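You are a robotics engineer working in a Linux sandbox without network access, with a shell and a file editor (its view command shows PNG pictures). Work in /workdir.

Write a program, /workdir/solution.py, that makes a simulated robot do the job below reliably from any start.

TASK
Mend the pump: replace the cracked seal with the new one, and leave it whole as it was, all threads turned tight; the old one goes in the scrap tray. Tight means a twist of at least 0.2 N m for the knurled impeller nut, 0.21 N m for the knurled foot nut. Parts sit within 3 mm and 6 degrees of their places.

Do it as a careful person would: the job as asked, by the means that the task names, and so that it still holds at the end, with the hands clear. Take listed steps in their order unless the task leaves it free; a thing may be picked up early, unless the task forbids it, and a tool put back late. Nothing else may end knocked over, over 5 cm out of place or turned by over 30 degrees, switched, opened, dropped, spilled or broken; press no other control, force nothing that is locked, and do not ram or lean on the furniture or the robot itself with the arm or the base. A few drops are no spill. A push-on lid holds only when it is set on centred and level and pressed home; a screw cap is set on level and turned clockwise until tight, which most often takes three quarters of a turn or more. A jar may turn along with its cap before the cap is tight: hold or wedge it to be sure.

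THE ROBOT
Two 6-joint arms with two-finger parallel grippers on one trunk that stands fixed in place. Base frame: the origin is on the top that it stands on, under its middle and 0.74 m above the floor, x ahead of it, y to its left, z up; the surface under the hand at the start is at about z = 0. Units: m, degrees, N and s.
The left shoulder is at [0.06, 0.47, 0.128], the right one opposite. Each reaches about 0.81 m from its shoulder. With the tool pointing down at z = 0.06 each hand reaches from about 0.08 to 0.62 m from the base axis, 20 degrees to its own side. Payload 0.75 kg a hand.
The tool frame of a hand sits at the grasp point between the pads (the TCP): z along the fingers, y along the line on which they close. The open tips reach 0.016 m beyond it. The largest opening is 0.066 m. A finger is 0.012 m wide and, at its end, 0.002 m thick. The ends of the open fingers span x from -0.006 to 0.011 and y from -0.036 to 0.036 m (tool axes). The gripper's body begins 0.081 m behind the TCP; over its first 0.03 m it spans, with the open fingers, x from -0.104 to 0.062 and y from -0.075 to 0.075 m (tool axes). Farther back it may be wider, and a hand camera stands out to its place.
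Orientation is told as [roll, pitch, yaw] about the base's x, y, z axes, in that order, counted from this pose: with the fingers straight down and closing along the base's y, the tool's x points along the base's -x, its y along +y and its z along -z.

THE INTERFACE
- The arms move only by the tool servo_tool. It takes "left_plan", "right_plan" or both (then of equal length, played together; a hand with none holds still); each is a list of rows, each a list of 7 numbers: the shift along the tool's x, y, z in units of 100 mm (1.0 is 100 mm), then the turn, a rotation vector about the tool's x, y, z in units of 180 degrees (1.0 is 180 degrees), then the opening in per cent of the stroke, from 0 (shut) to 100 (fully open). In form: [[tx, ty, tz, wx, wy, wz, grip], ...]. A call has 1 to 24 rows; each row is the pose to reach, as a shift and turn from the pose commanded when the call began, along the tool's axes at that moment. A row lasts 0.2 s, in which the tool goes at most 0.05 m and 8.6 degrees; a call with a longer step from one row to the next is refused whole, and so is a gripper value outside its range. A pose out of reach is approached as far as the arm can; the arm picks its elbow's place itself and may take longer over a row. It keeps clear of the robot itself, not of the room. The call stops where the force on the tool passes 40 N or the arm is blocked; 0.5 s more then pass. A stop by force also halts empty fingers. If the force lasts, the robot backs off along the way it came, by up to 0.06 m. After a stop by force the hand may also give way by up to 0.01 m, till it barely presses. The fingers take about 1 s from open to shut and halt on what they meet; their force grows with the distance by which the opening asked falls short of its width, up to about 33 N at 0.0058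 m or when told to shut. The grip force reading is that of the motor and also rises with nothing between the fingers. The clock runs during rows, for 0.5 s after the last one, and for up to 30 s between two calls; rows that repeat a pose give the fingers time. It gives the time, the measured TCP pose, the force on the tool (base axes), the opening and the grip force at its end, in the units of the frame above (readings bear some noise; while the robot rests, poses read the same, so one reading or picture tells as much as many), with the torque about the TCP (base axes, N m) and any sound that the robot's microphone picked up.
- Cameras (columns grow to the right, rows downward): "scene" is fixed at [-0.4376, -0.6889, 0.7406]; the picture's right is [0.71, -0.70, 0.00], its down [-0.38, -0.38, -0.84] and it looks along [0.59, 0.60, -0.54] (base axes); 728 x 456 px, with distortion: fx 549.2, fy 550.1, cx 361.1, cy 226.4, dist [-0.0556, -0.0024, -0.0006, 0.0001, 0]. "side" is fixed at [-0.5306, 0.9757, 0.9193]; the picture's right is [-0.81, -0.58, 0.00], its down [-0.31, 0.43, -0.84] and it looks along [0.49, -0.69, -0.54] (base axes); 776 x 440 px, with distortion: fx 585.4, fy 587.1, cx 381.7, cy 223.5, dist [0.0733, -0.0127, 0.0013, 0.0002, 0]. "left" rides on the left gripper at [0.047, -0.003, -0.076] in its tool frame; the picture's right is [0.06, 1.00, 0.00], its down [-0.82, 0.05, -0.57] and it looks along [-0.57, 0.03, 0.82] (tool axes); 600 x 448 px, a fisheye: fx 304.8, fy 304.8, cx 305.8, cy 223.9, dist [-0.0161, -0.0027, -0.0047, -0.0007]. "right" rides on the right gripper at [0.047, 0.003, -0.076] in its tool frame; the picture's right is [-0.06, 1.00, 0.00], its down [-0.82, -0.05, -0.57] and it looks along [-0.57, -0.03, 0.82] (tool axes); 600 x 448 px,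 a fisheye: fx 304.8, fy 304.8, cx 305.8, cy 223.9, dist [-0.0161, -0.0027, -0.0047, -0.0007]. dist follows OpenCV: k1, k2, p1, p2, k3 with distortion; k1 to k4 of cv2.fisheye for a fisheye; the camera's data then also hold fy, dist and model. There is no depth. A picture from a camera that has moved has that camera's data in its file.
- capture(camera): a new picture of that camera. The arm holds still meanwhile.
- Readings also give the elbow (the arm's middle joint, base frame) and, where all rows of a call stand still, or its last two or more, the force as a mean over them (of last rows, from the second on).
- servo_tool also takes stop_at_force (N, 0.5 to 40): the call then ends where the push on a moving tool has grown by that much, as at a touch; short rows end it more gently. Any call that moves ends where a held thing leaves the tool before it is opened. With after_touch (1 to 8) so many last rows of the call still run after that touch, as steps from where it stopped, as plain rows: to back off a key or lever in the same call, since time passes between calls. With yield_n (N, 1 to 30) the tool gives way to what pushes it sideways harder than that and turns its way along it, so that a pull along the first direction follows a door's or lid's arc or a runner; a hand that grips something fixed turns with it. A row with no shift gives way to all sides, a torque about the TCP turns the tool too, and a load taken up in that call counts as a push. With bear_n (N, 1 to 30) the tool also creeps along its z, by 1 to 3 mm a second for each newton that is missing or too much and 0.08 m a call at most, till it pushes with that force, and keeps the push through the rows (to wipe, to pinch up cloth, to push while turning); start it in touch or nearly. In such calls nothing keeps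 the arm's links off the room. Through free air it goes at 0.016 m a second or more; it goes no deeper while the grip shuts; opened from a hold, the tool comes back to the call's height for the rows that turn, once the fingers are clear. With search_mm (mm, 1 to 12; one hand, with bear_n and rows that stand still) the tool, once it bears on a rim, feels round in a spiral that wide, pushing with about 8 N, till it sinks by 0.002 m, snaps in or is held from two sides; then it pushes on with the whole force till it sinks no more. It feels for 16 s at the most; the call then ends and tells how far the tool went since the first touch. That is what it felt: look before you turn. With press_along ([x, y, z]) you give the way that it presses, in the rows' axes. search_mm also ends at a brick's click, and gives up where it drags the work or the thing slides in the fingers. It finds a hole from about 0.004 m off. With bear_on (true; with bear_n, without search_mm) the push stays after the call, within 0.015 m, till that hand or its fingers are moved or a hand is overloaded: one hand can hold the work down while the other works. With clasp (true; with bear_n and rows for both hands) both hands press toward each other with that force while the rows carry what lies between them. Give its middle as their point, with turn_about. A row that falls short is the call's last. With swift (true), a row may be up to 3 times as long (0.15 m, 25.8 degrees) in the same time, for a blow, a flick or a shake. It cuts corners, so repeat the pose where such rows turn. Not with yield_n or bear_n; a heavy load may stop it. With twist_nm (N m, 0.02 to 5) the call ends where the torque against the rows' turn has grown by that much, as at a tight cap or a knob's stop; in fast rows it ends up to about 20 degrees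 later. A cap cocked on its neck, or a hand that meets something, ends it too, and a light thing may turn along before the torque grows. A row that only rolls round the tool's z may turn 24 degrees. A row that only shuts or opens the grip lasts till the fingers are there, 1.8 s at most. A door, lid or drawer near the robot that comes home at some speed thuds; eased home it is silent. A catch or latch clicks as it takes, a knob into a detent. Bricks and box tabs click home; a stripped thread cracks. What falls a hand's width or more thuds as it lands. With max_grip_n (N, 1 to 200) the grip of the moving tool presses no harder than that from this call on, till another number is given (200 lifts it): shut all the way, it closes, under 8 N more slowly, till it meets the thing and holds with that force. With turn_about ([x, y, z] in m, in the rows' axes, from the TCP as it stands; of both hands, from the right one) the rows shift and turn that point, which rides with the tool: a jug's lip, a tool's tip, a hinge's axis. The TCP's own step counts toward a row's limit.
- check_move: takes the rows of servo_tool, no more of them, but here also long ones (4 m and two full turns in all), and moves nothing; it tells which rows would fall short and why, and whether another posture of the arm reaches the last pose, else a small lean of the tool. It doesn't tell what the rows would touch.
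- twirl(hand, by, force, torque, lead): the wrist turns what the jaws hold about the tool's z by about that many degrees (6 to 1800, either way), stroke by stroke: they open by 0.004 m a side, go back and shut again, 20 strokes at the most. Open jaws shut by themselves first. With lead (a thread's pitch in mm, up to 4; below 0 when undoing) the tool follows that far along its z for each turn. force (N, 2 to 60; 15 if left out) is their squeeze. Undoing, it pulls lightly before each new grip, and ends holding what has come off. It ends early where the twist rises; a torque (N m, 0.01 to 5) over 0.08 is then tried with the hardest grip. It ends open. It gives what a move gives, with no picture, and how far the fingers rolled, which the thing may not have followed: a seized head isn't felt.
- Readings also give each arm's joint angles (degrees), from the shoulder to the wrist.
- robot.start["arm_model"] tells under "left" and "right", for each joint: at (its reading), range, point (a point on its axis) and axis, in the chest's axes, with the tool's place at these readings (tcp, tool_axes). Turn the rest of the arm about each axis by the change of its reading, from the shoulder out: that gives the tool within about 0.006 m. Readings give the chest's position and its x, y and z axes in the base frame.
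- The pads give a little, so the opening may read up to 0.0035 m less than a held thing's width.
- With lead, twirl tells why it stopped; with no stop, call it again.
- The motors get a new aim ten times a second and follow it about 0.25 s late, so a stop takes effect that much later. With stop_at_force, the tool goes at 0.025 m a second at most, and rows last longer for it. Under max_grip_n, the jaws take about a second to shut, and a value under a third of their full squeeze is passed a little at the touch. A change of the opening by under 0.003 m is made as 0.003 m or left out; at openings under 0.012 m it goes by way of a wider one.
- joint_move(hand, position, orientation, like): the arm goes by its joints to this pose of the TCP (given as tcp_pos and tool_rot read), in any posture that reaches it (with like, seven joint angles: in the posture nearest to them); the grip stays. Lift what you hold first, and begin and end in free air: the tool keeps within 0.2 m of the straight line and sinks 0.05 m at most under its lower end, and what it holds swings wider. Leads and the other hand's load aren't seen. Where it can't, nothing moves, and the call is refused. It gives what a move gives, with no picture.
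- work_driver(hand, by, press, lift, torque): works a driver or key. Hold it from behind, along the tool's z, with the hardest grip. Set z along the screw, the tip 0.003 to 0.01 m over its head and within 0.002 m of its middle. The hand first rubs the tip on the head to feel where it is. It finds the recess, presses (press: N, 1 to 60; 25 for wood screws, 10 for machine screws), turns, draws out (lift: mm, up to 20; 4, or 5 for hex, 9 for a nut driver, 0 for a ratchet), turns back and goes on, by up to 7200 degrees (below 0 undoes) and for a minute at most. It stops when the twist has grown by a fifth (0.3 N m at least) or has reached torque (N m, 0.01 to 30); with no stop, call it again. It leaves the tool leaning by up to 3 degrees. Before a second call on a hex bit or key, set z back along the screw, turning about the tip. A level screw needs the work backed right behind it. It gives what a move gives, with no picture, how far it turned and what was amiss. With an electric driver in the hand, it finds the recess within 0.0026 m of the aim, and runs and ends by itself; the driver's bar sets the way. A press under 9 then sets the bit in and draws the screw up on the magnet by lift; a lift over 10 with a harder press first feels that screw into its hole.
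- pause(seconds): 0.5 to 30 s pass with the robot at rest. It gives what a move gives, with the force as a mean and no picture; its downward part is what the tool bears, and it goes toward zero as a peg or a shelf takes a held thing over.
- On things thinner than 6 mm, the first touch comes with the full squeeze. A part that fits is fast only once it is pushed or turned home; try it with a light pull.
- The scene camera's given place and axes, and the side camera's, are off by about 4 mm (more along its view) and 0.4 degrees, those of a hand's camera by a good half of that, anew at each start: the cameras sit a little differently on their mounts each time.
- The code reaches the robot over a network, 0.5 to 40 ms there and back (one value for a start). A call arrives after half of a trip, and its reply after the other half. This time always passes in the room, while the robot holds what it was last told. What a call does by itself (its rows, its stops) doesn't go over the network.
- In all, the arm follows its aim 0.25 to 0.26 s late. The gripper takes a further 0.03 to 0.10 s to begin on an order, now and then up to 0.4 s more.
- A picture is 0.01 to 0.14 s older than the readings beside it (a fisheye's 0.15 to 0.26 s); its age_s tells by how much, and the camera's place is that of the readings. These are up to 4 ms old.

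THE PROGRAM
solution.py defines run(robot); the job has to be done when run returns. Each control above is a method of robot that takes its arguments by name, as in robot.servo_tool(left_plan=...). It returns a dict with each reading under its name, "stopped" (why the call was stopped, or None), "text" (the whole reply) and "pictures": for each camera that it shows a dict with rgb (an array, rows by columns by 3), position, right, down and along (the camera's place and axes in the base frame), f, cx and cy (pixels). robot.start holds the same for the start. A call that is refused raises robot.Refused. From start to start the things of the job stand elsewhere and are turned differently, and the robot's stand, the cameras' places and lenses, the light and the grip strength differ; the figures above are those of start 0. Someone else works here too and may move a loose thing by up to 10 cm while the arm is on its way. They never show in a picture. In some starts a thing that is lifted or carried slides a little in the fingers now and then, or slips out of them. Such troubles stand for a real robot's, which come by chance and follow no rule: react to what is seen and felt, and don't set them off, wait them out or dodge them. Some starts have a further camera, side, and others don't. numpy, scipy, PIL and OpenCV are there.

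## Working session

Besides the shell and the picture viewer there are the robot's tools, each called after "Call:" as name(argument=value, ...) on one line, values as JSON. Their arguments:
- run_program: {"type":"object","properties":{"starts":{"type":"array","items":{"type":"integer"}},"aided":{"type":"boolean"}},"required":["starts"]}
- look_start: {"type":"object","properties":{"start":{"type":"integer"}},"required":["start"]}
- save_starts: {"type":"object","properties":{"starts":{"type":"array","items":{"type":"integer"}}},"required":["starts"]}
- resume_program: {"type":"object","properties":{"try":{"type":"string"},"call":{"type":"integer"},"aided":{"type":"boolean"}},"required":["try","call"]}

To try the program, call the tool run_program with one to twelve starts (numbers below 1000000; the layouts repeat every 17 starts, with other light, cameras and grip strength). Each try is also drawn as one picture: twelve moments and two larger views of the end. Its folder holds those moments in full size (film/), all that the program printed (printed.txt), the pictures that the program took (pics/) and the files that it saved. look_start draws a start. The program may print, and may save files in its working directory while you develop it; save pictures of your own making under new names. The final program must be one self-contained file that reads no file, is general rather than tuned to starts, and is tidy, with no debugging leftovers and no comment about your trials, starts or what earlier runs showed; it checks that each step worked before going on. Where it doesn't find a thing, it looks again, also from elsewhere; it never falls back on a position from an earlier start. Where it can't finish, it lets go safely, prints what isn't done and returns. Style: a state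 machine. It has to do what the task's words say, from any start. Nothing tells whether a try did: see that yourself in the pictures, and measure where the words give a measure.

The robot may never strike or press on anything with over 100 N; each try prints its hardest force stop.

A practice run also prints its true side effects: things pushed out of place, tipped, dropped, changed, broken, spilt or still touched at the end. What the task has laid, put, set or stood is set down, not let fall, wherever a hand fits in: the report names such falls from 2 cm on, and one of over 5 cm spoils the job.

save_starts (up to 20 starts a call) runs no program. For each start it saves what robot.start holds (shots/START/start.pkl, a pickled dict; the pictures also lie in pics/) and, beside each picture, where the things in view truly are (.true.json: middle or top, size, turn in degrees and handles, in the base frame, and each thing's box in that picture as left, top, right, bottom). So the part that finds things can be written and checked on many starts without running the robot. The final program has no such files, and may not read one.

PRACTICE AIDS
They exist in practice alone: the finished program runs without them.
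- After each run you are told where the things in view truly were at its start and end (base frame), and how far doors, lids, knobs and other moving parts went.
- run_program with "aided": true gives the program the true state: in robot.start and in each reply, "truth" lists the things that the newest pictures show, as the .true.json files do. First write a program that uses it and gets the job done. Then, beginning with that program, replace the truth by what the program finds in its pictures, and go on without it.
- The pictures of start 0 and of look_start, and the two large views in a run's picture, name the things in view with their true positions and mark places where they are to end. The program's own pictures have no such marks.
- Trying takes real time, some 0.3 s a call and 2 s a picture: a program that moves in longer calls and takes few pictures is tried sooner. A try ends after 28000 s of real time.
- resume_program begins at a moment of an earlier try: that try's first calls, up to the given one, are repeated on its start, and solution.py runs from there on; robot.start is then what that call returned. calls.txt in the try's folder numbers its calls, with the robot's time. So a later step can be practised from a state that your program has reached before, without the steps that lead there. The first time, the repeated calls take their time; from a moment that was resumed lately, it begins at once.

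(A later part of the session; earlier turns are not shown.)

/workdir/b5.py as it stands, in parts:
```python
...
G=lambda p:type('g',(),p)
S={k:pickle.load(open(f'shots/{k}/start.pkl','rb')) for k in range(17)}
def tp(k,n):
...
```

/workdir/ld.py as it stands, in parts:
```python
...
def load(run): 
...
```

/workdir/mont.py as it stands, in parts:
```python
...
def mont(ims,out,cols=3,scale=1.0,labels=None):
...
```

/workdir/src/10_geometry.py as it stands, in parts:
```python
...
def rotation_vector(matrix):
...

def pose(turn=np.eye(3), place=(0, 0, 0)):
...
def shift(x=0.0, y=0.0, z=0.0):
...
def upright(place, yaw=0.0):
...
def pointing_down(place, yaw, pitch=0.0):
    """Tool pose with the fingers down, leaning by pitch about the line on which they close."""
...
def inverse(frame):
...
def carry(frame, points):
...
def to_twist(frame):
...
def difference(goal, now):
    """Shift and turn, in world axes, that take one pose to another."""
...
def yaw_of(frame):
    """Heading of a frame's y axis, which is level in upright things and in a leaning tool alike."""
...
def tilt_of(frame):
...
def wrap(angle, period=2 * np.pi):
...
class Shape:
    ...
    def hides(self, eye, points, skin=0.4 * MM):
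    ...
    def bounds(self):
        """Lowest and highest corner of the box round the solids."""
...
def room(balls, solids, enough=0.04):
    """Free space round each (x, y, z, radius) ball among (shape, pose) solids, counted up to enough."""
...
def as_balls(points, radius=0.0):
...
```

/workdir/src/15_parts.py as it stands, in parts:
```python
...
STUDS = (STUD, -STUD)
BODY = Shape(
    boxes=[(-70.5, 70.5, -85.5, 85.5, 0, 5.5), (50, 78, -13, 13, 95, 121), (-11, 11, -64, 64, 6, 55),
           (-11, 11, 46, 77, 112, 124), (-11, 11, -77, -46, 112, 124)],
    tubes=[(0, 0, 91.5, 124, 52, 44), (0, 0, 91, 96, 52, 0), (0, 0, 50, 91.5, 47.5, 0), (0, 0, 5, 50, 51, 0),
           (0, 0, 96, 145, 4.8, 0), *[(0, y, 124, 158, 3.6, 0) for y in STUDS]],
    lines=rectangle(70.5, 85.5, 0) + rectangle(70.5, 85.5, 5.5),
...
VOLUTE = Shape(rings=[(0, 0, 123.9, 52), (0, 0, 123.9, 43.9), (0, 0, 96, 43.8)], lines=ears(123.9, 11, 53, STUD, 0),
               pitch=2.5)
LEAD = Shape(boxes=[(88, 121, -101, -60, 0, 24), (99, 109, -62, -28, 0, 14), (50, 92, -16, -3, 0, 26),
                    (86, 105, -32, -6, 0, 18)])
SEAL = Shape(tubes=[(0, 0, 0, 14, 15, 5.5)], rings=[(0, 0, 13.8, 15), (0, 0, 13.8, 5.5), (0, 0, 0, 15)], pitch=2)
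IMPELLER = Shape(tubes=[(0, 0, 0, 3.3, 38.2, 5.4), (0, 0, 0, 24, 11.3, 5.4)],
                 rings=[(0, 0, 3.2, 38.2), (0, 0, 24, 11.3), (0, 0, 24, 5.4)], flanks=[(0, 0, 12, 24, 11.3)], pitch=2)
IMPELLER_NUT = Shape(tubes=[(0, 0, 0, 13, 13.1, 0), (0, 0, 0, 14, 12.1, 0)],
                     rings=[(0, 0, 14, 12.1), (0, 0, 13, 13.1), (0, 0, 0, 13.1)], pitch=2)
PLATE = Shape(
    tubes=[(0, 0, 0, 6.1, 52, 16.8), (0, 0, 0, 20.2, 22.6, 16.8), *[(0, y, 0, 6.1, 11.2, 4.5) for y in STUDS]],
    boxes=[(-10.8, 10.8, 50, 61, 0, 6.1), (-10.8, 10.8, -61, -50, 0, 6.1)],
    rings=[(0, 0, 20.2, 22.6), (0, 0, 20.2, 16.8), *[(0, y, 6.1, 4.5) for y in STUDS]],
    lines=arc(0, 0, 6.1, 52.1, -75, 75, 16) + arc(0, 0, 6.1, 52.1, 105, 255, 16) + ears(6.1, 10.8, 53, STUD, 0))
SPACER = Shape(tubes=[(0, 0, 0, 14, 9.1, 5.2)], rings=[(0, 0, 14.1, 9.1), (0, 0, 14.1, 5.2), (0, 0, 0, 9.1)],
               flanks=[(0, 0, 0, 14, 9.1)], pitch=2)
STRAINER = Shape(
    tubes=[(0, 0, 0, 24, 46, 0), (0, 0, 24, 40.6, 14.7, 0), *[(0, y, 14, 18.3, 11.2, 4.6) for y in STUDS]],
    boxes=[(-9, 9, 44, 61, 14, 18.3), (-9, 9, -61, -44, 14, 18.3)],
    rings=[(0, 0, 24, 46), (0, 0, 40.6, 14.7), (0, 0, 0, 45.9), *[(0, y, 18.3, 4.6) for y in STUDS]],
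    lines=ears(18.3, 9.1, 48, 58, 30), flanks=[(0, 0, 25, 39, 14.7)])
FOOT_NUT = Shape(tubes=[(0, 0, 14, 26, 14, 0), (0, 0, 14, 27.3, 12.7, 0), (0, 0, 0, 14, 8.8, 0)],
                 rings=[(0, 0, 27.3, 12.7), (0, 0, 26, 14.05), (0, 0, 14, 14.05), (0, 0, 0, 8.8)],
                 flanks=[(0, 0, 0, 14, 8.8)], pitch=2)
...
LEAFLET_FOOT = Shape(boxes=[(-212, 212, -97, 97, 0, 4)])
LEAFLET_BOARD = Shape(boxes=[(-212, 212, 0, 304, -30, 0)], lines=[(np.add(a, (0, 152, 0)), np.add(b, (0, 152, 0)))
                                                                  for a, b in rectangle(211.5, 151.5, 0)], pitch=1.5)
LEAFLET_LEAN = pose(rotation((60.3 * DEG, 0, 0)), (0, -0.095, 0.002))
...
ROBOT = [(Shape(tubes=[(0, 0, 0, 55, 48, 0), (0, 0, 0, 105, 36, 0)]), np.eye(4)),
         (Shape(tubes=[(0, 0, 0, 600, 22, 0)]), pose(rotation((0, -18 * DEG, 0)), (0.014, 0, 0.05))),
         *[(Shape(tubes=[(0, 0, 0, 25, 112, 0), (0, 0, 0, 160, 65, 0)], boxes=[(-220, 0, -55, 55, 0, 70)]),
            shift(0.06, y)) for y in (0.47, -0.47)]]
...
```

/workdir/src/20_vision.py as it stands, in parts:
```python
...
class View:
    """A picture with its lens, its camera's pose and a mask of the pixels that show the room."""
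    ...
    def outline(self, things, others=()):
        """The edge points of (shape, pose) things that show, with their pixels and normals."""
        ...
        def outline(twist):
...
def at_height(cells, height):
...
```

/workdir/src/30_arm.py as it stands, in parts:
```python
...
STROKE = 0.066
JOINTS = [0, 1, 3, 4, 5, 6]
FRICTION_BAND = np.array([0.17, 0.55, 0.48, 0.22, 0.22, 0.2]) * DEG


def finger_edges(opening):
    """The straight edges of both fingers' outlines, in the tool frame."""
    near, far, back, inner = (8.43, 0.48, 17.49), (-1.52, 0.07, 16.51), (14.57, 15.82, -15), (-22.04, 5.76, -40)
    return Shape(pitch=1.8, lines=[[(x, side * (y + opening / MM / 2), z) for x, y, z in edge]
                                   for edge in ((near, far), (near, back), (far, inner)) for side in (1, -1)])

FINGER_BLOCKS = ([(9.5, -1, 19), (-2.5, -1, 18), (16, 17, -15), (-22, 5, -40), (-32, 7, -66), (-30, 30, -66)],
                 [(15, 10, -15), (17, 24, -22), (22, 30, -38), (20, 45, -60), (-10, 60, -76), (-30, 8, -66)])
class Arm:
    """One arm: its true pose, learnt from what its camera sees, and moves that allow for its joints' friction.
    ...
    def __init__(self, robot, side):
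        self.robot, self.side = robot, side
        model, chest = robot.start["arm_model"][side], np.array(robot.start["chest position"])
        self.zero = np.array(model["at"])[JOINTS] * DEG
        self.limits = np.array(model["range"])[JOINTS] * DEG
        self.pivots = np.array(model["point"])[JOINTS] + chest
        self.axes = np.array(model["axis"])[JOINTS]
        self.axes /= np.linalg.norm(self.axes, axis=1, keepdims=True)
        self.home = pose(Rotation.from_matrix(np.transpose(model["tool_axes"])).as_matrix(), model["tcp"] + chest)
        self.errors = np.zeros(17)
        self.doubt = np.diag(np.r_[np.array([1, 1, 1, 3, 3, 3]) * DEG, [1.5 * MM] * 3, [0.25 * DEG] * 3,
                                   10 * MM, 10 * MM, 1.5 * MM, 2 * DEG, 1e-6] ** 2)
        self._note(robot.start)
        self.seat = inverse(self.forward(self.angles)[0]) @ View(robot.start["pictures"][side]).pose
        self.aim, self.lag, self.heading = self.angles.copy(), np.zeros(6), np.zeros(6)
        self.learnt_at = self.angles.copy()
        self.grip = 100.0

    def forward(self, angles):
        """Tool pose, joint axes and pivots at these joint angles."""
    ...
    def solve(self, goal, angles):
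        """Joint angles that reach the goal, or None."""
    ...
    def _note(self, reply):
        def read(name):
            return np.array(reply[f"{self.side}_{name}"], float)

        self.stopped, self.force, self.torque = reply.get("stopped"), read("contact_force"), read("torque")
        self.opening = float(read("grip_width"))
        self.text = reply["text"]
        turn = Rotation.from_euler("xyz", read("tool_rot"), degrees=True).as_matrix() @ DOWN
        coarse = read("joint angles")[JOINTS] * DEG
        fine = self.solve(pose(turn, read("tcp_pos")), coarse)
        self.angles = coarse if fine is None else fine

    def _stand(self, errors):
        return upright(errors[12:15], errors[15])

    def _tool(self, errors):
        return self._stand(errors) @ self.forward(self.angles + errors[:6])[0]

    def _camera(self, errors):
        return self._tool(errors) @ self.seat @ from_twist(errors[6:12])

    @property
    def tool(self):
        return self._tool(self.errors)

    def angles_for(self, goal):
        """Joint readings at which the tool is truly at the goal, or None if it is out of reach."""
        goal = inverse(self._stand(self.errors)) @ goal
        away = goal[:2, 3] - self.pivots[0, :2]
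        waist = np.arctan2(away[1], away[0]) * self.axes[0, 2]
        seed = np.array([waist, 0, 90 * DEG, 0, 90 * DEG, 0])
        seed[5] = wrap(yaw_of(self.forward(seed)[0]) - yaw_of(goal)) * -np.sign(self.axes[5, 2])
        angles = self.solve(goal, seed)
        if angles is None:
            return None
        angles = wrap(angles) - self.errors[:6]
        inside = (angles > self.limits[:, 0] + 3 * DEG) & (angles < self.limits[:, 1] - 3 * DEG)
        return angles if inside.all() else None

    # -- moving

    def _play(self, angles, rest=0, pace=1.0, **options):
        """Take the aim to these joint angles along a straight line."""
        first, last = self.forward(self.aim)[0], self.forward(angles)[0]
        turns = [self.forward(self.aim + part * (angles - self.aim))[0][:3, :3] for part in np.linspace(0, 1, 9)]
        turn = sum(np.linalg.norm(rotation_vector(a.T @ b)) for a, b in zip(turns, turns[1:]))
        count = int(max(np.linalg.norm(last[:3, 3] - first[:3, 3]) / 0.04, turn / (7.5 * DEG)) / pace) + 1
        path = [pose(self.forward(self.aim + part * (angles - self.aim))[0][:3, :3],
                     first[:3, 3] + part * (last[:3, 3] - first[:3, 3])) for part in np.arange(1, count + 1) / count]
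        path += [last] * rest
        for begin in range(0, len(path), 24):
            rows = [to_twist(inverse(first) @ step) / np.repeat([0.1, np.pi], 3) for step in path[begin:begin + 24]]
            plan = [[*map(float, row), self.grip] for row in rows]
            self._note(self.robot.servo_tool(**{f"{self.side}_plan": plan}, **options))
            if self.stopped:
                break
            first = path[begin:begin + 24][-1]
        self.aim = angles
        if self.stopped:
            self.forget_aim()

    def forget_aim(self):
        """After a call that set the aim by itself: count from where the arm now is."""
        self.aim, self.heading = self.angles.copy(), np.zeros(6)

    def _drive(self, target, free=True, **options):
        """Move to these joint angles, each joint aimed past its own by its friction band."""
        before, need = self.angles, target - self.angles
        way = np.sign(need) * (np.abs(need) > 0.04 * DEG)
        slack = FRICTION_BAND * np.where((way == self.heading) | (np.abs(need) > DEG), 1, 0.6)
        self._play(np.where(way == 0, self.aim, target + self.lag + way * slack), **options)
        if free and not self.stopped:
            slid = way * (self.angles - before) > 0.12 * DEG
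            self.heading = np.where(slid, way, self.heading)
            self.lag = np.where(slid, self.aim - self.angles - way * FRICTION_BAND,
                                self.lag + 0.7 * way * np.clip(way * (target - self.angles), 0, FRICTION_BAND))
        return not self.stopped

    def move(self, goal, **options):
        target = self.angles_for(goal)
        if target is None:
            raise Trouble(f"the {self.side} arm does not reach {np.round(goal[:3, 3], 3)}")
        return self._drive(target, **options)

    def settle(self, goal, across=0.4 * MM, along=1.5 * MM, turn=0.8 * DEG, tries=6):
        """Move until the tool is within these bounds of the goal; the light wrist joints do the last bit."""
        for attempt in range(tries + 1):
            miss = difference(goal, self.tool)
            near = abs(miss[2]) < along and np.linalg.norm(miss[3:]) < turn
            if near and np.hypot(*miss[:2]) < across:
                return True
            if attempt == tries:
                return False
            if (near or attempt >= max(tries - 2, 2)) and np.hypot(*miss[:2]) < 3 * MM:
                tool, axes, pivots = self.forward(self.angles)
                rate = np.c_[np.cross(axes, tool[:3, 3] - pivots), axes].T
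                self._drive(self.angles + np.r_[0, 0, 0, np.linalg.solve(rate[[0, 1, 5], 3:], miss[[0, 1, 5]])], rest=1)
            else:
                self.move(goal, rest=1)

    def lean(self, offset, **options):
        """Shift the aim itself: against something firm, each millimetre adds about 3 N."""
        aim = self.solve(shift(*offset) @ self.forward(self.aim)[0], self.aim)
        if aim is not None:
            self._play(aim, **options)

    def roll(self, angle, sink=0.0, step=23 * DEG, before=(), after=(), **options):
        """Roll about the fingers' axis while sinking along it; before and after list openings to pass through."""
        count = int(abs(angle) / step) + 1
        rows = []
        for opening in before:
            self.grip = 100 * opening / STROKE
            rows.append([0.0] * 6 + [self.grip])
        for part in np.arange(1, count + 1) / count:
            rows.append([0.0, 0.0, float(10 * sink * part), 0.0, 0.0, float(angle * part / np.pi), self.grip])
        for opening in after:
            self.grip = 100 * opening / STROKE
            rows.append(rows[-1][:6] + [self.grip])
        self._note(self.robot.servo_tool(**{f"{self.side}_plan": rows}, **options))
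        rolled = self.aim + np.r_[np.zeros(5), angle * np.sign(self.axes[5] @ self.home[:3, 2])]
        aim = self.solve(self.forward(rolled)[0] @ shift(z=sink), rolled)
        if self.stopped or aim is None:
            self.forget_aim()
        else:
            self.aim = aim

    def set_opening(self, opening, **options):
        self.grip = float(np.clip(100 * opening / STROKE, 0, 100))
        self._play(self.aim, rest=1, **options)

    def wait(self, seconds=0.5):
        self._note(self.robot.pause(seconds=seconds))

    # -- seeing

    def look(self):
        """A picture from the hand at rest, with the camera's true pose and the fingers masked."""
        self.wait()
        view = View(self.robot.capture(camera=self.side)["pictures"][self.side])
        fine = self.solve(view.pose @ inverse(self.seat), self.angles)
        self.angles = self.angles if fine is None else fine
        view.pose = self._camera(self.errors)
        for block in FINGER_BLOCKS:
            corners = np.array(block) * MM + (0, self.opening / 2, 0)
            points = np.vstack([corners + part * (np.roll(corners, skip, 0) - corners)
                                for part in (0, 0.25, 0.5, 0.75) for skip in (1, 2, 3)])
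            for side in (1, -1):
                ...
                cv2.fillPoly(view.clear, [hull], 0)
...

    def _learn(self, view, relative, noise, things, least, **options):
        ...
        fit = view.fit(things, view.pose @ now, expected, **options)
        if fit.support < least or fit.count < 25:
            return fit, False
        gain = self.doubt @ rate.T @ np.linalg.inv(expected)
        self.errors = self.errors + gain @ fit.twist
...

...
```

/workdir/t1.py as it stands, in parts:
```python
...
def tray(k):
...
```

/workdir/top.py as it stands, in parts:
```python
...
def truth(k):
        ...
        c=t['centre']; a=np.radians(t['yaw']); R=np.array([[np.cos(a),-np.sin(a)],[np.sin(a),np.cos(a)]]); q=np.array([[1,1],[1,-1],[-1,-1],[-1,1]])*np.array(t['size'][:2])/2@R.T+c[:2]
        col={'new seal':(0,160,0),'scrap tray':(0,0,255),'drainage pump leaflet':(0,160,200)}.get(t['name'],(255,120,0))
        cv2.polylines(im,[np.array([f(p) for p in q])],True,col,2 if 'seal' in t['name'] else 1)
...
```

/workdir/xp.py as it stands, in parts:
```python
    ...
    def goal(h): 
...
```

```bash
cd /workdir && cat >> src/15_parts.py <<'EOF'


class Trouble(Exception):
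    """A step did not go as it should."""


class Spot(Enum):
    PUMP = auto()
    BENCH = auto()
    HAND = auto()
    TRAY = auto()
    UNKNOWN = auto()


@dataclass(eq=False)
class Part:
    """A loose part of the pump; its pose is that of the middle of its foot."""
    name: str
    shape: Shape
    seat: np.ndarray    # its pose on the pump
    entry: float        # how far above the seat it meets its pin
    width: float        # the opening when it is held
    pinch: float        # the height at which it is held
    eared: bool = False
    tight: float = 0.0  # the twist that its thread needs
    spot: Spot = Spot.PUMP
    pose: np.ndarray = None
    hand_yaw: float = None  # the heading, on the part, of the hand that last held it

    @property
    def height(self):
        return self.shape.bounds[1][2]

    @property
    def radius(self):
        return self.shape.bounds[1][:2].max()

    @property
    def solid(self):
        return self.shape, self.pose


def stack(seal):
    """The pump's parts in the order in which they go on."""
    return [Part(seal, SEAL, shift(z=0.096), 0.050, 0.0289, 0.009),
            Part("impeller", IMPELLER, shift(z=0.110), 0.036, 0.0235, 0.021),
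            Part("impeller nut", IMPELLER_NUT, shift(z=0.134), 0.012, 0.0245, 0.008, tight=0.2),
            Part("suction plate", PLATE, shift(z=0.124), 0.034, 0.0451, 0.014, eared=True),
            *[Part("spacer", SPACER, shift(0, y * MM, 0.130), 0.028, 0.0166, 0.0085) for y in STUDS],
            Part("strainer", STRAINER, shift(z=0.130), 0.014, 0.0307, 0.032, eared=True),
            *[Part("foot nut", FOOT_NUT, shift(0, y * MM, 0.148), 0.010, 0.026, 0.017, tight=0.21) for y in STUDS]]
EOF
python3 - <<'EOF'
import re
p='/workdir/src/30_arm.py'; s=open(p).read()
s=s.replace('''FRICTION_BAND = np.array([0.17, 0.55, 0.48, 0.22, 0.22, 0.2]) * DEG
''','''FRICTION_BAND = np.array([0.17, 0.55, 0.48, 0.22, 0.22, 0.2]) * DEG
LINK, REACH, WRIST = 0.303, 0.594, (0, 0, -0.2)
FINGER_BALLS = np.array([(1, 2, 14.5, 3), (6, 2, 14.5, 3), (-1, 3, 7, 4), (6, 3, 7, 4), (-4, 5, -2, 6), (6, 5, -2, 6),
                         (-6, 9, -15, 9), (6, 9, -15, 9), (-10, 14, -32, 13), (10, 14, -32, 13),
                         (-14, 18, -52, 16), (14, 18, -52, 16)]) * MM
PALM_BALLS = np.array([*[(x, y, -85, 20) for x in (-19, 15) for y in (-60, -30, 0, 30, 60)], (47, 0, -82, 19),
                       (-91, 0, -115, 29), (-55, 0, -115, 29), *[(0, 0, z, 38) for z in (-120, -160, -200)]]) * MM
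''')
s=s.replace('''        self.axes /= np.linalg.norm(self.axes, axis=1, keepdims=True)
''','''        self.axes /= np.linalg.norm(self.axes, axis=1, keepdims=True)
        self.shoulder = self.pivots[1]
''')
s=s.replace('''        self.learnt_at = self.angles.copy()
        self.grip = 100.0
''','''        self.learnt_at = self.angles.copy()
        self.grip, self.roll_sign = 100.0, np.sign(self.axes[5] @ self.home[:3, 2])
''')
s=s.replace('''        self.text = reply["text"]
''','')
a=s.index('    # -- moving'); b=s.index('    # -- seeing')
s=s[:a]+'''    @property
    def rolled(self):
        """The wrist's roll, counted the way that tightens a nut."""
        return self.angles[5] * self.roll_sign

    def bearing(self, place):
        return np.arctan2(*(place[:2] - self.shoulder[:2])[::-1])

    def span(self, place):
        return np.linalg.norm(place[..., :2] - self.shoulder[:2], axis=-1)

    def reaches(self, tools):
        """Whether the arm is long enough for these tool poses, and they are not too near its own foot."""
        wrist = tools[..., :3, 3] + tools[..., :3, :3] @ WRIST
        return (np.linalg.norm(wrist - self.shoulder, axis=-1) < REACH) & (self.span(wrist) > 0.15)

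    def pulled_in(self, tool):
        """The tool pose, drawn toward the shoulder if the arm is too short for it."""
        wrist = carry(tool, WRIST) - self.shoulder
        limit = np.sqrt((REACH - MM) ** 2 - wrist[2] ** 2)
        return shift(*wrist[:2] * min(limit / np.linalg.norm(wrist[:2]) - 1, 0)) @ tool

    def balls(self, tools, opening):
        """Balls that fill the fingers, the palm and the links at each of these tool poses."""
        finger = FINGER_BALLS + (0, opening / 2, 0, 0)
        hand = np.vstack([finger, finger * (1, -1, 1, 1), PALM_BALLS])
        centres = hand[:, :3] @ tools[:, :3, :3].transpose(0, 2, 1) + tools[:, None, :3, 3]
        wrist = centres[:, -1]
        length = np.linalg.norm(wrist - self.shoulder, axis=1, keepdims=True)
        along = (wrist - self.shoulder) / length
        upward = (0, 0, 1) - along * along[:, 2:]
        upward *= np.sqrt(np.maximum(LINK ** 2 - length ** 2 / 4, 0)) / np.linalg.norm(upward, axis=1, keepdims=True)
        elbow = (wrist + self.shoulder) / 2 + upward
        links = [elbow + part * (end - elbow) for end, parts in ((wrist, (0, 0.2, 0.4, 0.6, 0.8)),
                                                                 (self.shoulder, (0.2, 0.4))) for part in parts]
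        radii = np.r_[hand[:, 3], np.full(len(links), 0.042)]
        return np.dstack([np.hstack([centres, np.stack(links, 1)]), np.tile(radii, (len(tools), 1))])

    def turns(self, first, last, count):
        """The tool's orientations on the way between two sets of joint angles."""
        return np.array([self.forward(first + part * (last - first))[0][:3, :3] for part in np.linspace(0, 1, count)])

    # -- moving

    def _send(self, rows, aim, **options):
        self._note(self.robot.servo_tool(**{f"{self.side}_plan": [[*map(float, row)] for row in rows]}, **options))
        self.aim = aim
        if self.stopped:
            self.aim, self.heading = self.angles.copy(), np.zeros(6)
            if "twist_nm" not in options or "torque" not in self.stopped:
                raise Trouble(self.stopped)

    def _play(self, angles, rest=0, then=()):
        """Take the aim to these joint angles along a straight line; then pass through some grips there."""
        first, last = self.forward(self.aim)[0], self.forward(angles)[0]
        turns = self.turns(self.aim, angles, 9)
        turn = sum(np.linalg.norm(rotation_vector(a.T @ b)) for a, b in zip(turns, turns[1:]))
        count = int(max(np.linalg.norm(last[:3, 3] - first[:3, 3]) / 0.04, turn / (7.5 * DEG))) + 1
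        path = [*map(pose, self.turns(self.aim, angles, count + 1), np.linspace(first[:3, 3], last[:3, 3], count + 1))]
        steps = [(step, self.grip) for step in path[1:] + [last] * rest] + [(last, grip) for grip in then]
        self.grip = steps[-1][1]
        for begin in range(0, len(steps), 24):
            chunk = steps[begin:begin + 24]
            self._send([[*to_twist(inverse(first) @ step) / np.repeat([0.1, np.pi], 3), grip] for step, grip in chunk],
                       angles)
            first = chunk[-1][0]

    def _drive(self, target, free=True, rest=0):
        """Move to these joint angles, each joint aimed past its own by its friction band."""
        before, need = self.angles, target - self.angles
        way = np.sign(need) * (np.abs(need) > 0.04 * DEG)
        slack = FRICTION_BAND * np.where((way == self.heading) | (np.abs(need) > DEG), 1, 0.6)
        self._play(np.where(way == 0, self.aim, target + self.lag + way * slack), rest)
        if free:
            slid = way * (self.angles - before) > 0.12 * DEG
            self.heading = np.where(slid, way, self.heading)
            self.lag = np.where(slid, self.aim - self.angles - way * FRICTION_BAND,
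                                self.lag + 0.7 * way * np.clip(way * (target - self.angles), 0, FRICTION_BAND))

    def move(self, goal, **options):
        target = self.angles_for(goal)
        if target is None:
            raise Trouble(f"the {self.side} arm does not reach {np.round(goal[:3, 3], 3)}")
        self._drive(target, **options)

    def settle(self, goal, across=0.6 * MM, along=1.5 * MM, turn=0.8 * DEG, tries=4):
        """Move until the tool is within these bounds of the goal; the light wrist joints do the last bit."""
        for attempt in range(tries):
            miss = difference(goal, self.tool)
            near = abs(miss[2]) < along and np.linalg.norm(miss[3:]) < turn
            if near and np.hypot(*miss[:2]) < across:
                return
            if (near or attempt >= max(tries - 2, 2)) and np.hypot(*miss[:2]) < 3 * MM:
                tool, axes, pivots = self.forward(self.angles)
                rate = np.c_[np.cross(axes, tool[:3, 3] - pivots), axes].T
                self._drive(self.angles + np.r_[0, 0, 0, np.linalg.solve(rate[[0, 1, 5], 3:], miss[[0, 1, 5]])], rest=1)
            else:
                self.move(goal, rest=1)

    def push(self, goal):
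        """Move toward a goal that something may keep the tool from; how far above it the tool stays."""
        self.move(goal, free=False, rest=1)
        return self.tool[2, 3] - goal[2, 3]

    def lower(self, goal, step=2.5 * MM):
        """Sink in small steps to the goal, or till the tool bears on something; whether it does."""
        drop = self.tool[2, 3] - goal[2, 3]
        for height in np.linspace(drop, 0, int(abs(drop) / step) + 2)[1:]:
            before = self.tool[2, 3]
            if self.push(shift(z=height) @ goal) > 3 * MM and before - self.tool[2, 3] < step / 3:
                return True
        return False

    def roll(self, angle, lead=0.0, **options):
        """Roll about the fingers' axis, following a thread of this lead."""
        sink = lead * angle / (2 * np.pi)
        count = int(abs(angle) / (23 * DEG)) + 1
        rows = [[0, 0, 10 * sink * part, 0, 0, angle * part / np.pi, self.grip]
                for part in np.arange(1, count + 1) / count]
        rolled = self.aim + np.r_[np.zeros(5), angle * self.roll_sign]
        aim = self.solve(self.forward(rolled)[0] @ shift(z=sink), rolled)
        self._send(rows, rolled if aim is None else aim, **options)

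    def set_opening(self, opening):
        """Stop pushing on anything, then open or shut the fingers."""
        self.heading = np.zeros(6)
        self._play(self.angles + self.lag, then=[np.clip(100 * opening / STROKE, 0, 100)] * 2)

    def wait(self, seconds=0.5):
        self._note(self.robot.pause(seconds=seconds))

'''+s[b:]
s=s.replace('''        view.pose = self._camera(self.errors)
        for block in FINGER_BLOCKS:''','''        view.pose, view.hand, view.opening = self._camera(self.errors), self.tool, self.opening
        for block in FINGER_BLOCKS:''')
s=s.replace('''        if fit.support < least or fit.count < 25:
            return fit, False
''','''        if fit.support < least or fit.count < 25:
            return False
''').replace('''        view.pose = self._camera(self.errors)
        return fit, True
''','''        view.pose, view.hand = self._camera(self.errors), self.tool
        return True
''')
s+='''
    def shed_stand(self):
        """Take the stand's place out of this arm's errors; the motion that the room has to make instead."""
        motion = inverse(self._stand(self.errors))
        self.errors[12:16] = 0
        return motion
'''
s=s.replace("self.errors = np.zeros(17)","self.errors = np.zeros(16)").replace("10 * MM, 10 * MM, 1.5 * MM, 2 * DEG, 1e-6] ** 2)","12 * MM, 12 * MM, 1.5 * MM, 2.5 * DEG] ** 2)")
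open(p,'w').write(s)
EOF
cat > src/40_bench.py <<'EOF'


# ---------------------------------------------------------------- the bench

MARGIN = 0.018      # free space kept round an arm on its way
FINGER_ROOM = 0.014  # how much wider than a part the fingers open for it
PINCH_DEPTH = 0.012  # from the TCP to the middle of what the pads hold
TRAY_FLOOR = 0.008
GROUND = (PLAN[..., 0] > -0.06) & (PLAN[..., 0] < 0.75) & (np.abs(PLAN[..., 1]) < 0.6)


def around(place, distance):
    return np.linalg.norm(PLAN - place[:2], axis=-1) < distance


def grasp(part, yaw, pitch=0.0):
    """The tool's pose on an upright part."""
    tool = pointing_down((0, 0, part.pinch), yaw, pitch) @ shift(-3 * MM * (pitch != 0), 0, -PINCH_DEPTH)
    tips = carry(tool, np.array([(-1.5, 0, 16.5), (8.4, 0, 17.5)]) * MM)
    return shift(z=max(2.5 * MM - tips[:, 2].min(), 0)) @ tool


class Bench:
    """Where everything is, and plans that keep an arm clear of it."""

    def __init__(self, arms):
        self.arms = arms
        self.pump = self.tray = self.leaflet = None
        self.new_seal, *others = stack("new seal")
        self.old_seal = stack("cracked seal")[0]
        self.new_seal.spot = Spot.UNKNOWN
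        self.stack = [self.new_seal, *others]
        self.parts = [self.old_seal, *self.stack]

    def place_pump(self, place):
        self.pump = place
        for part in self.mounted():
            part.pose = place @ part.seat

    def mounted(self):
        return [part for part in self.parts if part.spot is Spot.PUMP]

    def landmarks(self, but=None):
        """What shows of the pump as it now is."""
        things = [(BODY, self.pump)] + [part.solid for part in self.mounted() if part is not but]
        return things + [(VOLUTE, self.pump)] * all(part.shape is not PLATE for part in self.mounted())

    def solids(self, but=None):
        things = [(BODY, self.pump), (LEAD, self.pump), *ROBOT]
        if self.tray is not None:
            things += [(TRAY, self.tray)]
        if self.leaflet is not None:
            things += [(LEAFLET_FOOT, self.leaflet), (LEAFLET_BOARD, self.leaflet @ LEAFLET_LEAN)]
        return things + [part.solid for part in self.parts
                         if part is not but and part.spot not in (Spot.HAND, Spot.UNKNOWN)]

    def fitter(self, part):
        """The arm that works at a part's seat; where both are as near, the one by the tray changes the seal."""
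        seat = (self.pump @ part.seat)[:3, 3]
        liking = 0.05 if part.shape is SEAL else -0.05
        return min(self.arms, key=lambda arm: arm.span(seat) + liking * arm.span(self.tray[:3, 3]))

    def clearance(self, arm, tools, opening, load=None, but=None):
        """The least free space round the arm and the points that it carries, at each tool pose."""
        balls = arm.balls(tools, opening)
        above_top = (balls[..., 2] - balls[..., 3])[:, 2 * len(FINGER_BALLS):].min(1)
        if load is not None:
            points = load @ tools[:, :3, :3].transpose(0, 2, 1) + tools[:, None, :3, 3]
            balls = np.hstack([balls, np.pad(points, ((0, 0), (0, 0), (0, 1)))])
        return np.minimum(room(balls.reshape(-1, 4), self.solids(but)).reshape(len(tools), -1).min(1), above_top)

    def route(self, arm, goal, load=None):
        """Poses that take the tool up, across and down to the goal, no higher than is needed."""
        target, start = arm.angles_for(goal), arm.tool
        if target is None:
            raise Trouble(f"the {arm.side} arm does not reach {np.round(goal[:3, 3], 3)}")
        count = int(np.linalg.norm(goal[:3, 3] - start[:3, 3]) / 0.015 + abs(target - arm.angles).max() / (12 * DEG)) + 3
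        turns = arm.turns(arm.angles + arm.errors[:6], target + arm.errors[:6], count)

        def least(first, last, turns):
            tools = np.array([*map(pose, turns, np.linspace(first[:3, 3], last[:3, 3], len(turns)))])
            return self.clearance(arm, tools, arm.opening, load).min()

        def raised(tool, height):
            """The tool pose lifted to this height, and how much less room it has on the way than at the foot."""
            if height < tool[2, 3] + 0.005:
                return tool, 0.0
            top, still = arm.pulled_in(shift(z=height - tool[2, 3]) @ tool), [tool[:3, :3]]
            return top, max(min(least(tool, tool, still), MARGIN) - 3 * MM - least(tool, top, still * 12), 0)

        wanted = min(MARGIN, least(start, start, turns[:1]) - MM, least(goal, goal, turns[-1:]) - MM)
        if np.linalg.norm(goal[:2, 3] - start[:2, 3]) < 0.015 and least(start, goal, turns) > wanted:
            return [goal]
        best, way = -np.inf, None
        for height in np.arange(0.07, 0.36, 0.02):
            (first, lack), (last, more) = raised(start, height), raised(goal, height)
            free = min(least(first, last, turns), MARGIN) - lack - more
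            if free > best + MM:
                best, way = free, [first] * (first is not start) + [last] * (last is not goal) + [goal]
            if free >= MARGIN - MM:
                break
        if best < 4 * MM:
            raise Trouble(f"the {arm.side} arm has no free way to {np.round(goal[:3, 3], 3)}")
        return way

    def vantage(self, arm, target, distance, rolled=0.0, load=None):
        """A free tool pose that points at the target, as nearly from above as the arm can; or None."""
        for lean, farther in product(np.array([0, 15, 30, -15, 45]) * DEG, (0, 0.04, 0.08)):
            tool = pointing_down(target, arm.bearing(target), -lean) @ upright((0, 0, -distance - farther), rolled)
            if (arm.reaches(tool) and self.clearance(arm, tool[None], STROKE, load)[0] > MARGIN + 5 * MM
                    and arm.angles_for(tool) is not None):
                return tool
        return None

    def best_grasp(self, arm, part):
        """The best tool pose for taking a part from where it stands and its merit, or None."""
        yaws = (90, -90) if part.eared else range(0, 360, 10)
        ways = np.array([*product(yaws, (0, 12, -12, 22, -22, 32, -32, 42, -42))]) * DEG
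        tools = np.array([upright(part.pose[:3, 3], yaw_of(part.pose)) @ grasp(part, *way) for way in ways])
        above = shift(z=0.05) @ tools
        rolled = np.abs(wrap(arm.bearing(part.pose[:3, 3]) - yaw_of(part.pose) - ways[:, 0]))
        merit = -0.018 * np.abs(ways[:, 1]) - 0.002 * (ways[:, 1] != 0) - 0.001 * rolled
        if part.hand_yaw is not None:
            merit -= 0.003 * np.minimum(np.abs(wrap(ways[:, 0] - part.hand_yaw)), 1)
        chosen = np.flatnonzero(arm.reaches(tools) & arm.reaches(above) & (rolled < 165 * DEG))
        if not len(chosen):
            return None
        free = np.minimum(*[self.clearance(arm, at[chosen], part.width + FINGER_ROOM, but=part) for at in (tools, above)])
        merit = merit[chosen] + np.minimum(free, 0.006) + np.minimum(free, 0.014)
        for index in np.argsort(-merit):
            tool = tools[chosen[index]]
            if free[index] > MM and arm.angles_for(tool) is not None and self._sees(shift(z=0.03) @ tool, arm, part):
                return tool, merit[index]
        return None

    def _sees(self, tool, arm, part):
        eye, rim = (tool @ arm.seat)[:3, 3], carry(part.pose, part.shape.cloud)
        return BODY.hides(carry(inverse(self.pump), eye), carry(inverse(self.pump), rim)).mean() < 0.2

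    def berth(self, part, arms, hold=None, taken=()):
        """A pose on the bench, near the pump, at which the first arm can set a part down and all can take it up."""
        cells = PLAN[::2, ::2].reshape(-1, 2)
        cells = cells[(cells[:, 0] > part.radius - 0.03) & (np.abs(cells[:, 1]) < 0.55 - part.radius)]
        spans = np.array([arm.span(cells) for arm in arms])
        cost = (np.linalg.norm(cells - self.pump[:2, 3], axis=1) + 3 * np.maximum(spans.max(0) - 0.48, 0)
                + np.maximum(0.12 - cells[:, 0], 0))
        solids = [*self.solids(part), *taken]
        gap = 0.012 if part.radius > 0.03 else 0.026
        half = part.shape.bounds[1][0]
        usable = (spans.min(0) > 0.17) & (spans.max(0) < 0.56)
        usable[usable] = room(as_balls(at_height(cells[usable], 0.003), half), solids) > gap
        upright_hold = inverse(grasp(part, 90 * DEG))
        for cell in cells[usable][np.argsort(cost[usable])]:
            turns = np.array([0, 30, -30, 60, -60, 90, -90, 120, -120, 150, -150]) * DEG
            chosen = []
            for arm, held in zip(arms, [upright_hold if hold is None else hold] + [upright_hold] * len(arms)):
                places = np.array([upright((*cell, 0), arm.bearing(cell) + turn - yaw_of(inverse(held))) for turn in turns])
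                tools = places @ inverse(held)
                fits = arm.reaches(shift(z=0.05) @ tools) & (self.clearance(arm, tools, part.width + FINGER_ROOM) > 0.014)
                chosen.append(next((place for place in places[fits] if arm.angles_for(place @ inverse(held)) is not None
                                    and room(as_balls(carry(place, part.shape.cloud)), solids).min() > gap), None))
                if chosen[-1] is None:
                    break
            else:
                return chosen[0]
        raise Trouble(f"there is no room on the bench for the {part.name}")

    def berth_leaving_room(self, part, arms, hold):
        """A berth that leaves room for the larger parts still to come off, and for handing a seal over."""
        taken = []
        if self.old_seal.spot is Spot.PUMP:
            taken.append((SEAL, self.berth(self.old_seal, self.arms)))
        for other in sorted(self.mounted(), key=lambda other: -other.radius):
            if other.radius > max(part.radius, 0.03):
                taken.append((other.shape, self.berth(other, [self.fitter(other)], taken=taken)))
        return self.berth(part, arms, hold, taken)

    def tray_berth(self, arm, hold):
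        """A pose on the tray's floor at which this arm can set the held seal down, or None."""
        for x, y in sorted(product((0, 0.02, -0.02, 0.04, -0.04), (0, 0.015, -0.015)), key=np.linalg.norm):
            cell = carry(self.tray, (x, y, TRAY_FLOOR))
            places = np.array([upright(cell, arm.bearing(cell) + turn * DEG - yaw_of(inverse(hold)))
                               for turn in (0, 30, -30, 60, -60, 90, -90, 120, -120)])
            tools = places @ inverse(hold)
            free = self.clearance(arm, shift(z=0.015) @ tools, self.old_seal.width + FINGER_ROOM)
            for place in places[arm.reaches(shift(z=0.065) @ tools) & (free > 0.014)]:
                if arm.angles_for(place @ inverse(hold)) is not None:
                    return place
        return None
EOF
cat > t2.py <<'EOF'
exec(open('t1.py').read().split("if __name__")[0])
exec(compile(open('src/40_bench.py').read(),'40','exec'))
import time
def mk(k):
    R=G(dict(start=S[k])); arms=[Arm(R,s) for s in('left','right')]; B=Bench(arms)
    B.place_pump(tp(k,"suction plate")[0]@upright((0,0,0),90*DEG)); B.tray=tray(k); B.leaflet=tp(k,"drainage pump leaflet")[0]
    B.new_seal.pose=tp(k,'new seal')[0]; B.new_seal.spot=Spot.BENCH
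    return B
def goto(B,arm,goal,load=None):
    w=B.route(arm,goal,load); arm.angles=arm.angles_for(goal); return w
def pic(B):
    im=np.full((330,400,3),255,np.uint8); ii,jj=np.indices(im.shape[:2]); P=np.c_[((280-ii)/400).ravel(),((200-jj)/400).ravel(),np.full(ii.size,.003)]
    for z in (.1,.02,.003):
        P[:,2]=z; im.reshape(-1,3)[room(as_balls(P),B.solids())<=0]=(200,160,120) if z>.05 else (90,90,90)
    return im
if __name__=='__main__':
  ims=[]
  for k in range(17):
    B=mk(k); t=time.time(); row=f'{k}'
    try:
      for part in B.stack[:0:-1]+[B.old_seal]:
        arm=B.fitter(part); yaw=90*DEG if part.eared else arm.bearing(part.pose[:3,3]); tool=part.pose@grasp(part,yaw if not part.eared else (yaw if arm.side=='right' else -yaw)); hold=inverse(tool)@part.pose
        goto(B,arm,shift(z=part.entry+.008)@tool); part.spot=Spot.HAND
        if part is B.old_seal and B.tray_berth(arm,hold) is not None: row+=' direct'; place=B.tray_berth(arm,hold)
        else: place=B.berth_leaving_room(part,[arm]+[a for a in B.arms if a is not arm and part is B.old_seal],hold)
        w=goto(B,arm,shift(z=.02)@place@inverse(hold),carry(hold,part.shape.cloud)); part.pose=place; part.spot=Spot.BENCH; row+=f' {arm.side[0]}{max(x[2,3] for x in w):.2f}'
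      ims.append(pic(B)); B.old_seal.spot=Spot.UNKNOWN
      for arm in B.arms:
        g=B.best_grasp(arm,B.new_seal); row+=f' | {arm.side[0]} '+('-' if g is None else f'tilt {tilt_of(g[0])/DEG:.0f} yaw {yaw_of(g[0])/DEG:.0f} free {B.clearance(arm,g[0][None],.043,but=B.new_seal)[0]/MM:.0f}')
    except Trouble as e: row+=f' TROUBLE {part.name} {e}'; ims.append(pic(B))
    print(row,round(time.time()-t,1),flush=True)
  mont(ims,'v/a.png',5,0.8,list(range(17)))
EOF
timeout 560 python3 t2.py
```

```text
Traceback (most recent call last):
  File "/workdir/t2.py", line 1, in <module>
    exec(open('t1.py').read().split("if __name__")[0])
    ~~~~^^^^^^^^^^^^^^^^^^^^^^^^^^^^^^^^^^^^^^^^^^^^^^
  File "<string>", line 1
    exec(open('b5.py').read().split("
                                    ^
SyntaxError: unterminated string literal (detected at line 1)
```

```bash
cd /workdir && cat > env.py <<'EOF'
import glob,pickle,os,sys,time
for _f in sorted(glob.glob('/workdir/src/*.py')): exec(compile(open(_f).read(),_f,'exec'))
np.set_printoptions(suppress=True,linewidth=200)
from top import truth
from mont import mont
def md(x): return np.round(np.r_[x[:3]/MM,x[3:6]/DEG],1)
def draw(view,things,others=(),zoom=2,col=(0,255,0),im=None):
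    if im is None: im=cv2.resize(view.rgb[:,:,::-1],None,fx=zoom,fy=zoom,interpolation=cv2.INTER_CUBIC)
    for u in view.outline(things,others)[1]: cv2.circle(im,tuple(np.round(((u+.5)*zoom-.5)*16).astype(int)),12,col,-1,cv2.LINE_AA,4)
    return im
def fat(d):
    v=View(d); v.clear=d['clear']; v.hand=d.get('hand'); v.opening=d.get('opening',0); return v
G=lambda p:type('g',(),p)
def start(k): return pickle.load(open(f'/workdir/shots/{k}/start.pkl','rb'))
def tp(k,n):
    t=[t for t in truth(k) if t['name']==n and 'centre' in t][0]; return upright((*t['centre'][:2],0),t['yaw']*DEG)
EOF
python3 - <<'EOF'
s=open('/workdir/t2.py').read().split('\n')
s=["exec(open('env.py').read())"]+s[3:]
s='\n'.join(s).replace('S[k]','start(k)').replace(')[0]@upright((0,0,0),90',')@upright((0,0,0),90').replace('tray(k)','tp(k,"scrap tray")').replace('leaflet")[0]','leaflet")').replace("seal')[0]","seal')")
open('/workdir/t2.py','w').write(s)
EOF
timeout 560 python3 t2.py
```

```text
Traceback (most recent call last):
  File "/workdir/t2.py", line 17, in <module>
    B=mk(k); t=time.time(); row=f'{k}'
  File "/workdir/t2.py", line 4, in mk
    B.place_pump(tp(k,"suction plate")@upright((0,0,0),90*DEG)); B.tray=tp(k,"scrap tray"); B.leaflet=tp(k,"drainage pump leaflet")
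                                                                        ~~^^^^^^^^^^^^^^^^
  File "<string>", line 16, in tp
IndexError: list index out of range
```

```bash
cd /workdir && python3 - <<'EOF'
s=open('env.py').read()
s=s.replace("""    t=[t for t in truth(k) if t['name']==n and 'centre' in t][0]; return upright((*t['centre'][:2],0),t['yaw']*DEG)""","""    t=[t for t in truth(k) if t['name']==n][0]; return upright((*t.get('centre',t.get('top'))[:2],0),t['yaw']*DEG)""")
open('env.py','w').write(s)
EOF
timeout 560 python3 t2.py
```

```text
0 l0.23 l0.21 l0.23 l0.27 l0.21 l0.15 l0.21 l0.21 l0.19 | l tilt 12 yaw -105 free 14 | r tilt 22 yaw 75 free 14 2.8
1 r0.21 l0.21 l0.23 r0.21 l0.21 l0.21 l0.19 l0.21 direct r0.21 | l tilt 22 yaw -85 free 11 | r tilt 0 yaw 25 free 16 2.2
2 r0.21 l0.21 l0.23 r0.21 l0.21 l0.21 l0.21 l0.21 l0.19 | l tilt 0 yaw -78 free 13 | r tilt 0 yaw -78 free 13 2.2
3 r0.21 l0.21 l0.23 r0.21 l0.21 l0.21 l0.19 l0.21 direct r0.21 | l tilt 22 yaw -84 free 5 | r tilt 0 yaw 156 free 16 2.2
4 r0.21 l0.21 l0.23 r0.21 l0.21 l0.21 l0.21 l0.21 l0.19 | l tilt 32 yaw -86 free 32 | r tilt 0 yaw 84 free 38 2.0
5 l0.23 l0.21 l0.23 l0.21 l0.21 l0.21 l0.19 l0.21 direct l0.21 | l tilt 22 yaw -72 free 14 | r tilt 22 yaw -62 free 14 2.5
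6 l0.21 l0.21 l0.23 l0.21 l0.21 l0.21 l0.21 l0.21 direct l0.21 | l tilt 32 yaw -104 free 17 | r tilt 0 yaw 96 free 37 2.2
7 l0.21 l0.21 l0.23 l0.21 l0.21 l0.21 l0.19 l0.21 l0.19 | l tilt 0 yaw -101 free 7 | r tilt 0 yaw 79 free 9 2.5
8 l0.21 l0.21 l0.23 l0.23 l0.21 l0.21 l0.19 l0.21 l0.19 | l tilt 0 yaw -12 free 9 | r tilt 0 yaw 168 free 9 2.4
9 r0.21 l0.21 l0.23 r0.21 l0.21 l0.21 TROUBLE impeller nut there is no room on the bench for the cracked seal 1.8
10 l0.21 l0.21 l0.23 l0.21 l0.21 l0.21 l0.21 l0.21 l0.19 | l tilt 0 yaw -77 free 13 | r tilt 0 yaw -77 free 13 2.4
11 r0.21 l0.21 l0.23 r0.21 l0.21 l0.21 l0.21 l0.21 l0.19 | l tilt 12 yaw -90 free 23 | r tilt 0 yaw 90 free 23 2.3
12 r0.21 l0.21 l0.23 r0.21 l0.21 l0.21 l0.19 l0.21 direct r0.21 | l tilt 32 yaw -112 free 13 | r tilt 0 yaw 108 free 40 2.4
13 l0.21 l0.21 l0.23 l0.21 l0.21 l0.21 l0.21 l0.21 l0.19 | l tilt 22 yaw -69 free 8 | r tilt 22 yaw -69 free 8 2.5
14 l0.21 l0.35 l0.23 l0.21 l0.21 l0.21 l0.21 l0.21 l0.19 | l tilt 12 yaw -158 free 12 | r - 2.6
15 l0.21 l0.21 l0.23 l0.21 l0.21 l0.21 l0.21 l0.21 direct l0.21 | l tilt 32 yaw -111 free 10 | r tilt 0 yaw 99 free 28 2.2
16 r0.21 l0.21 l0.23 r0.21 l0.21 l0.21 l0.21 l0.21 l0.19 | l tilt 22 yaw -31 free 9 | r tilt 0 yaw -1 free 8 2.3
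```

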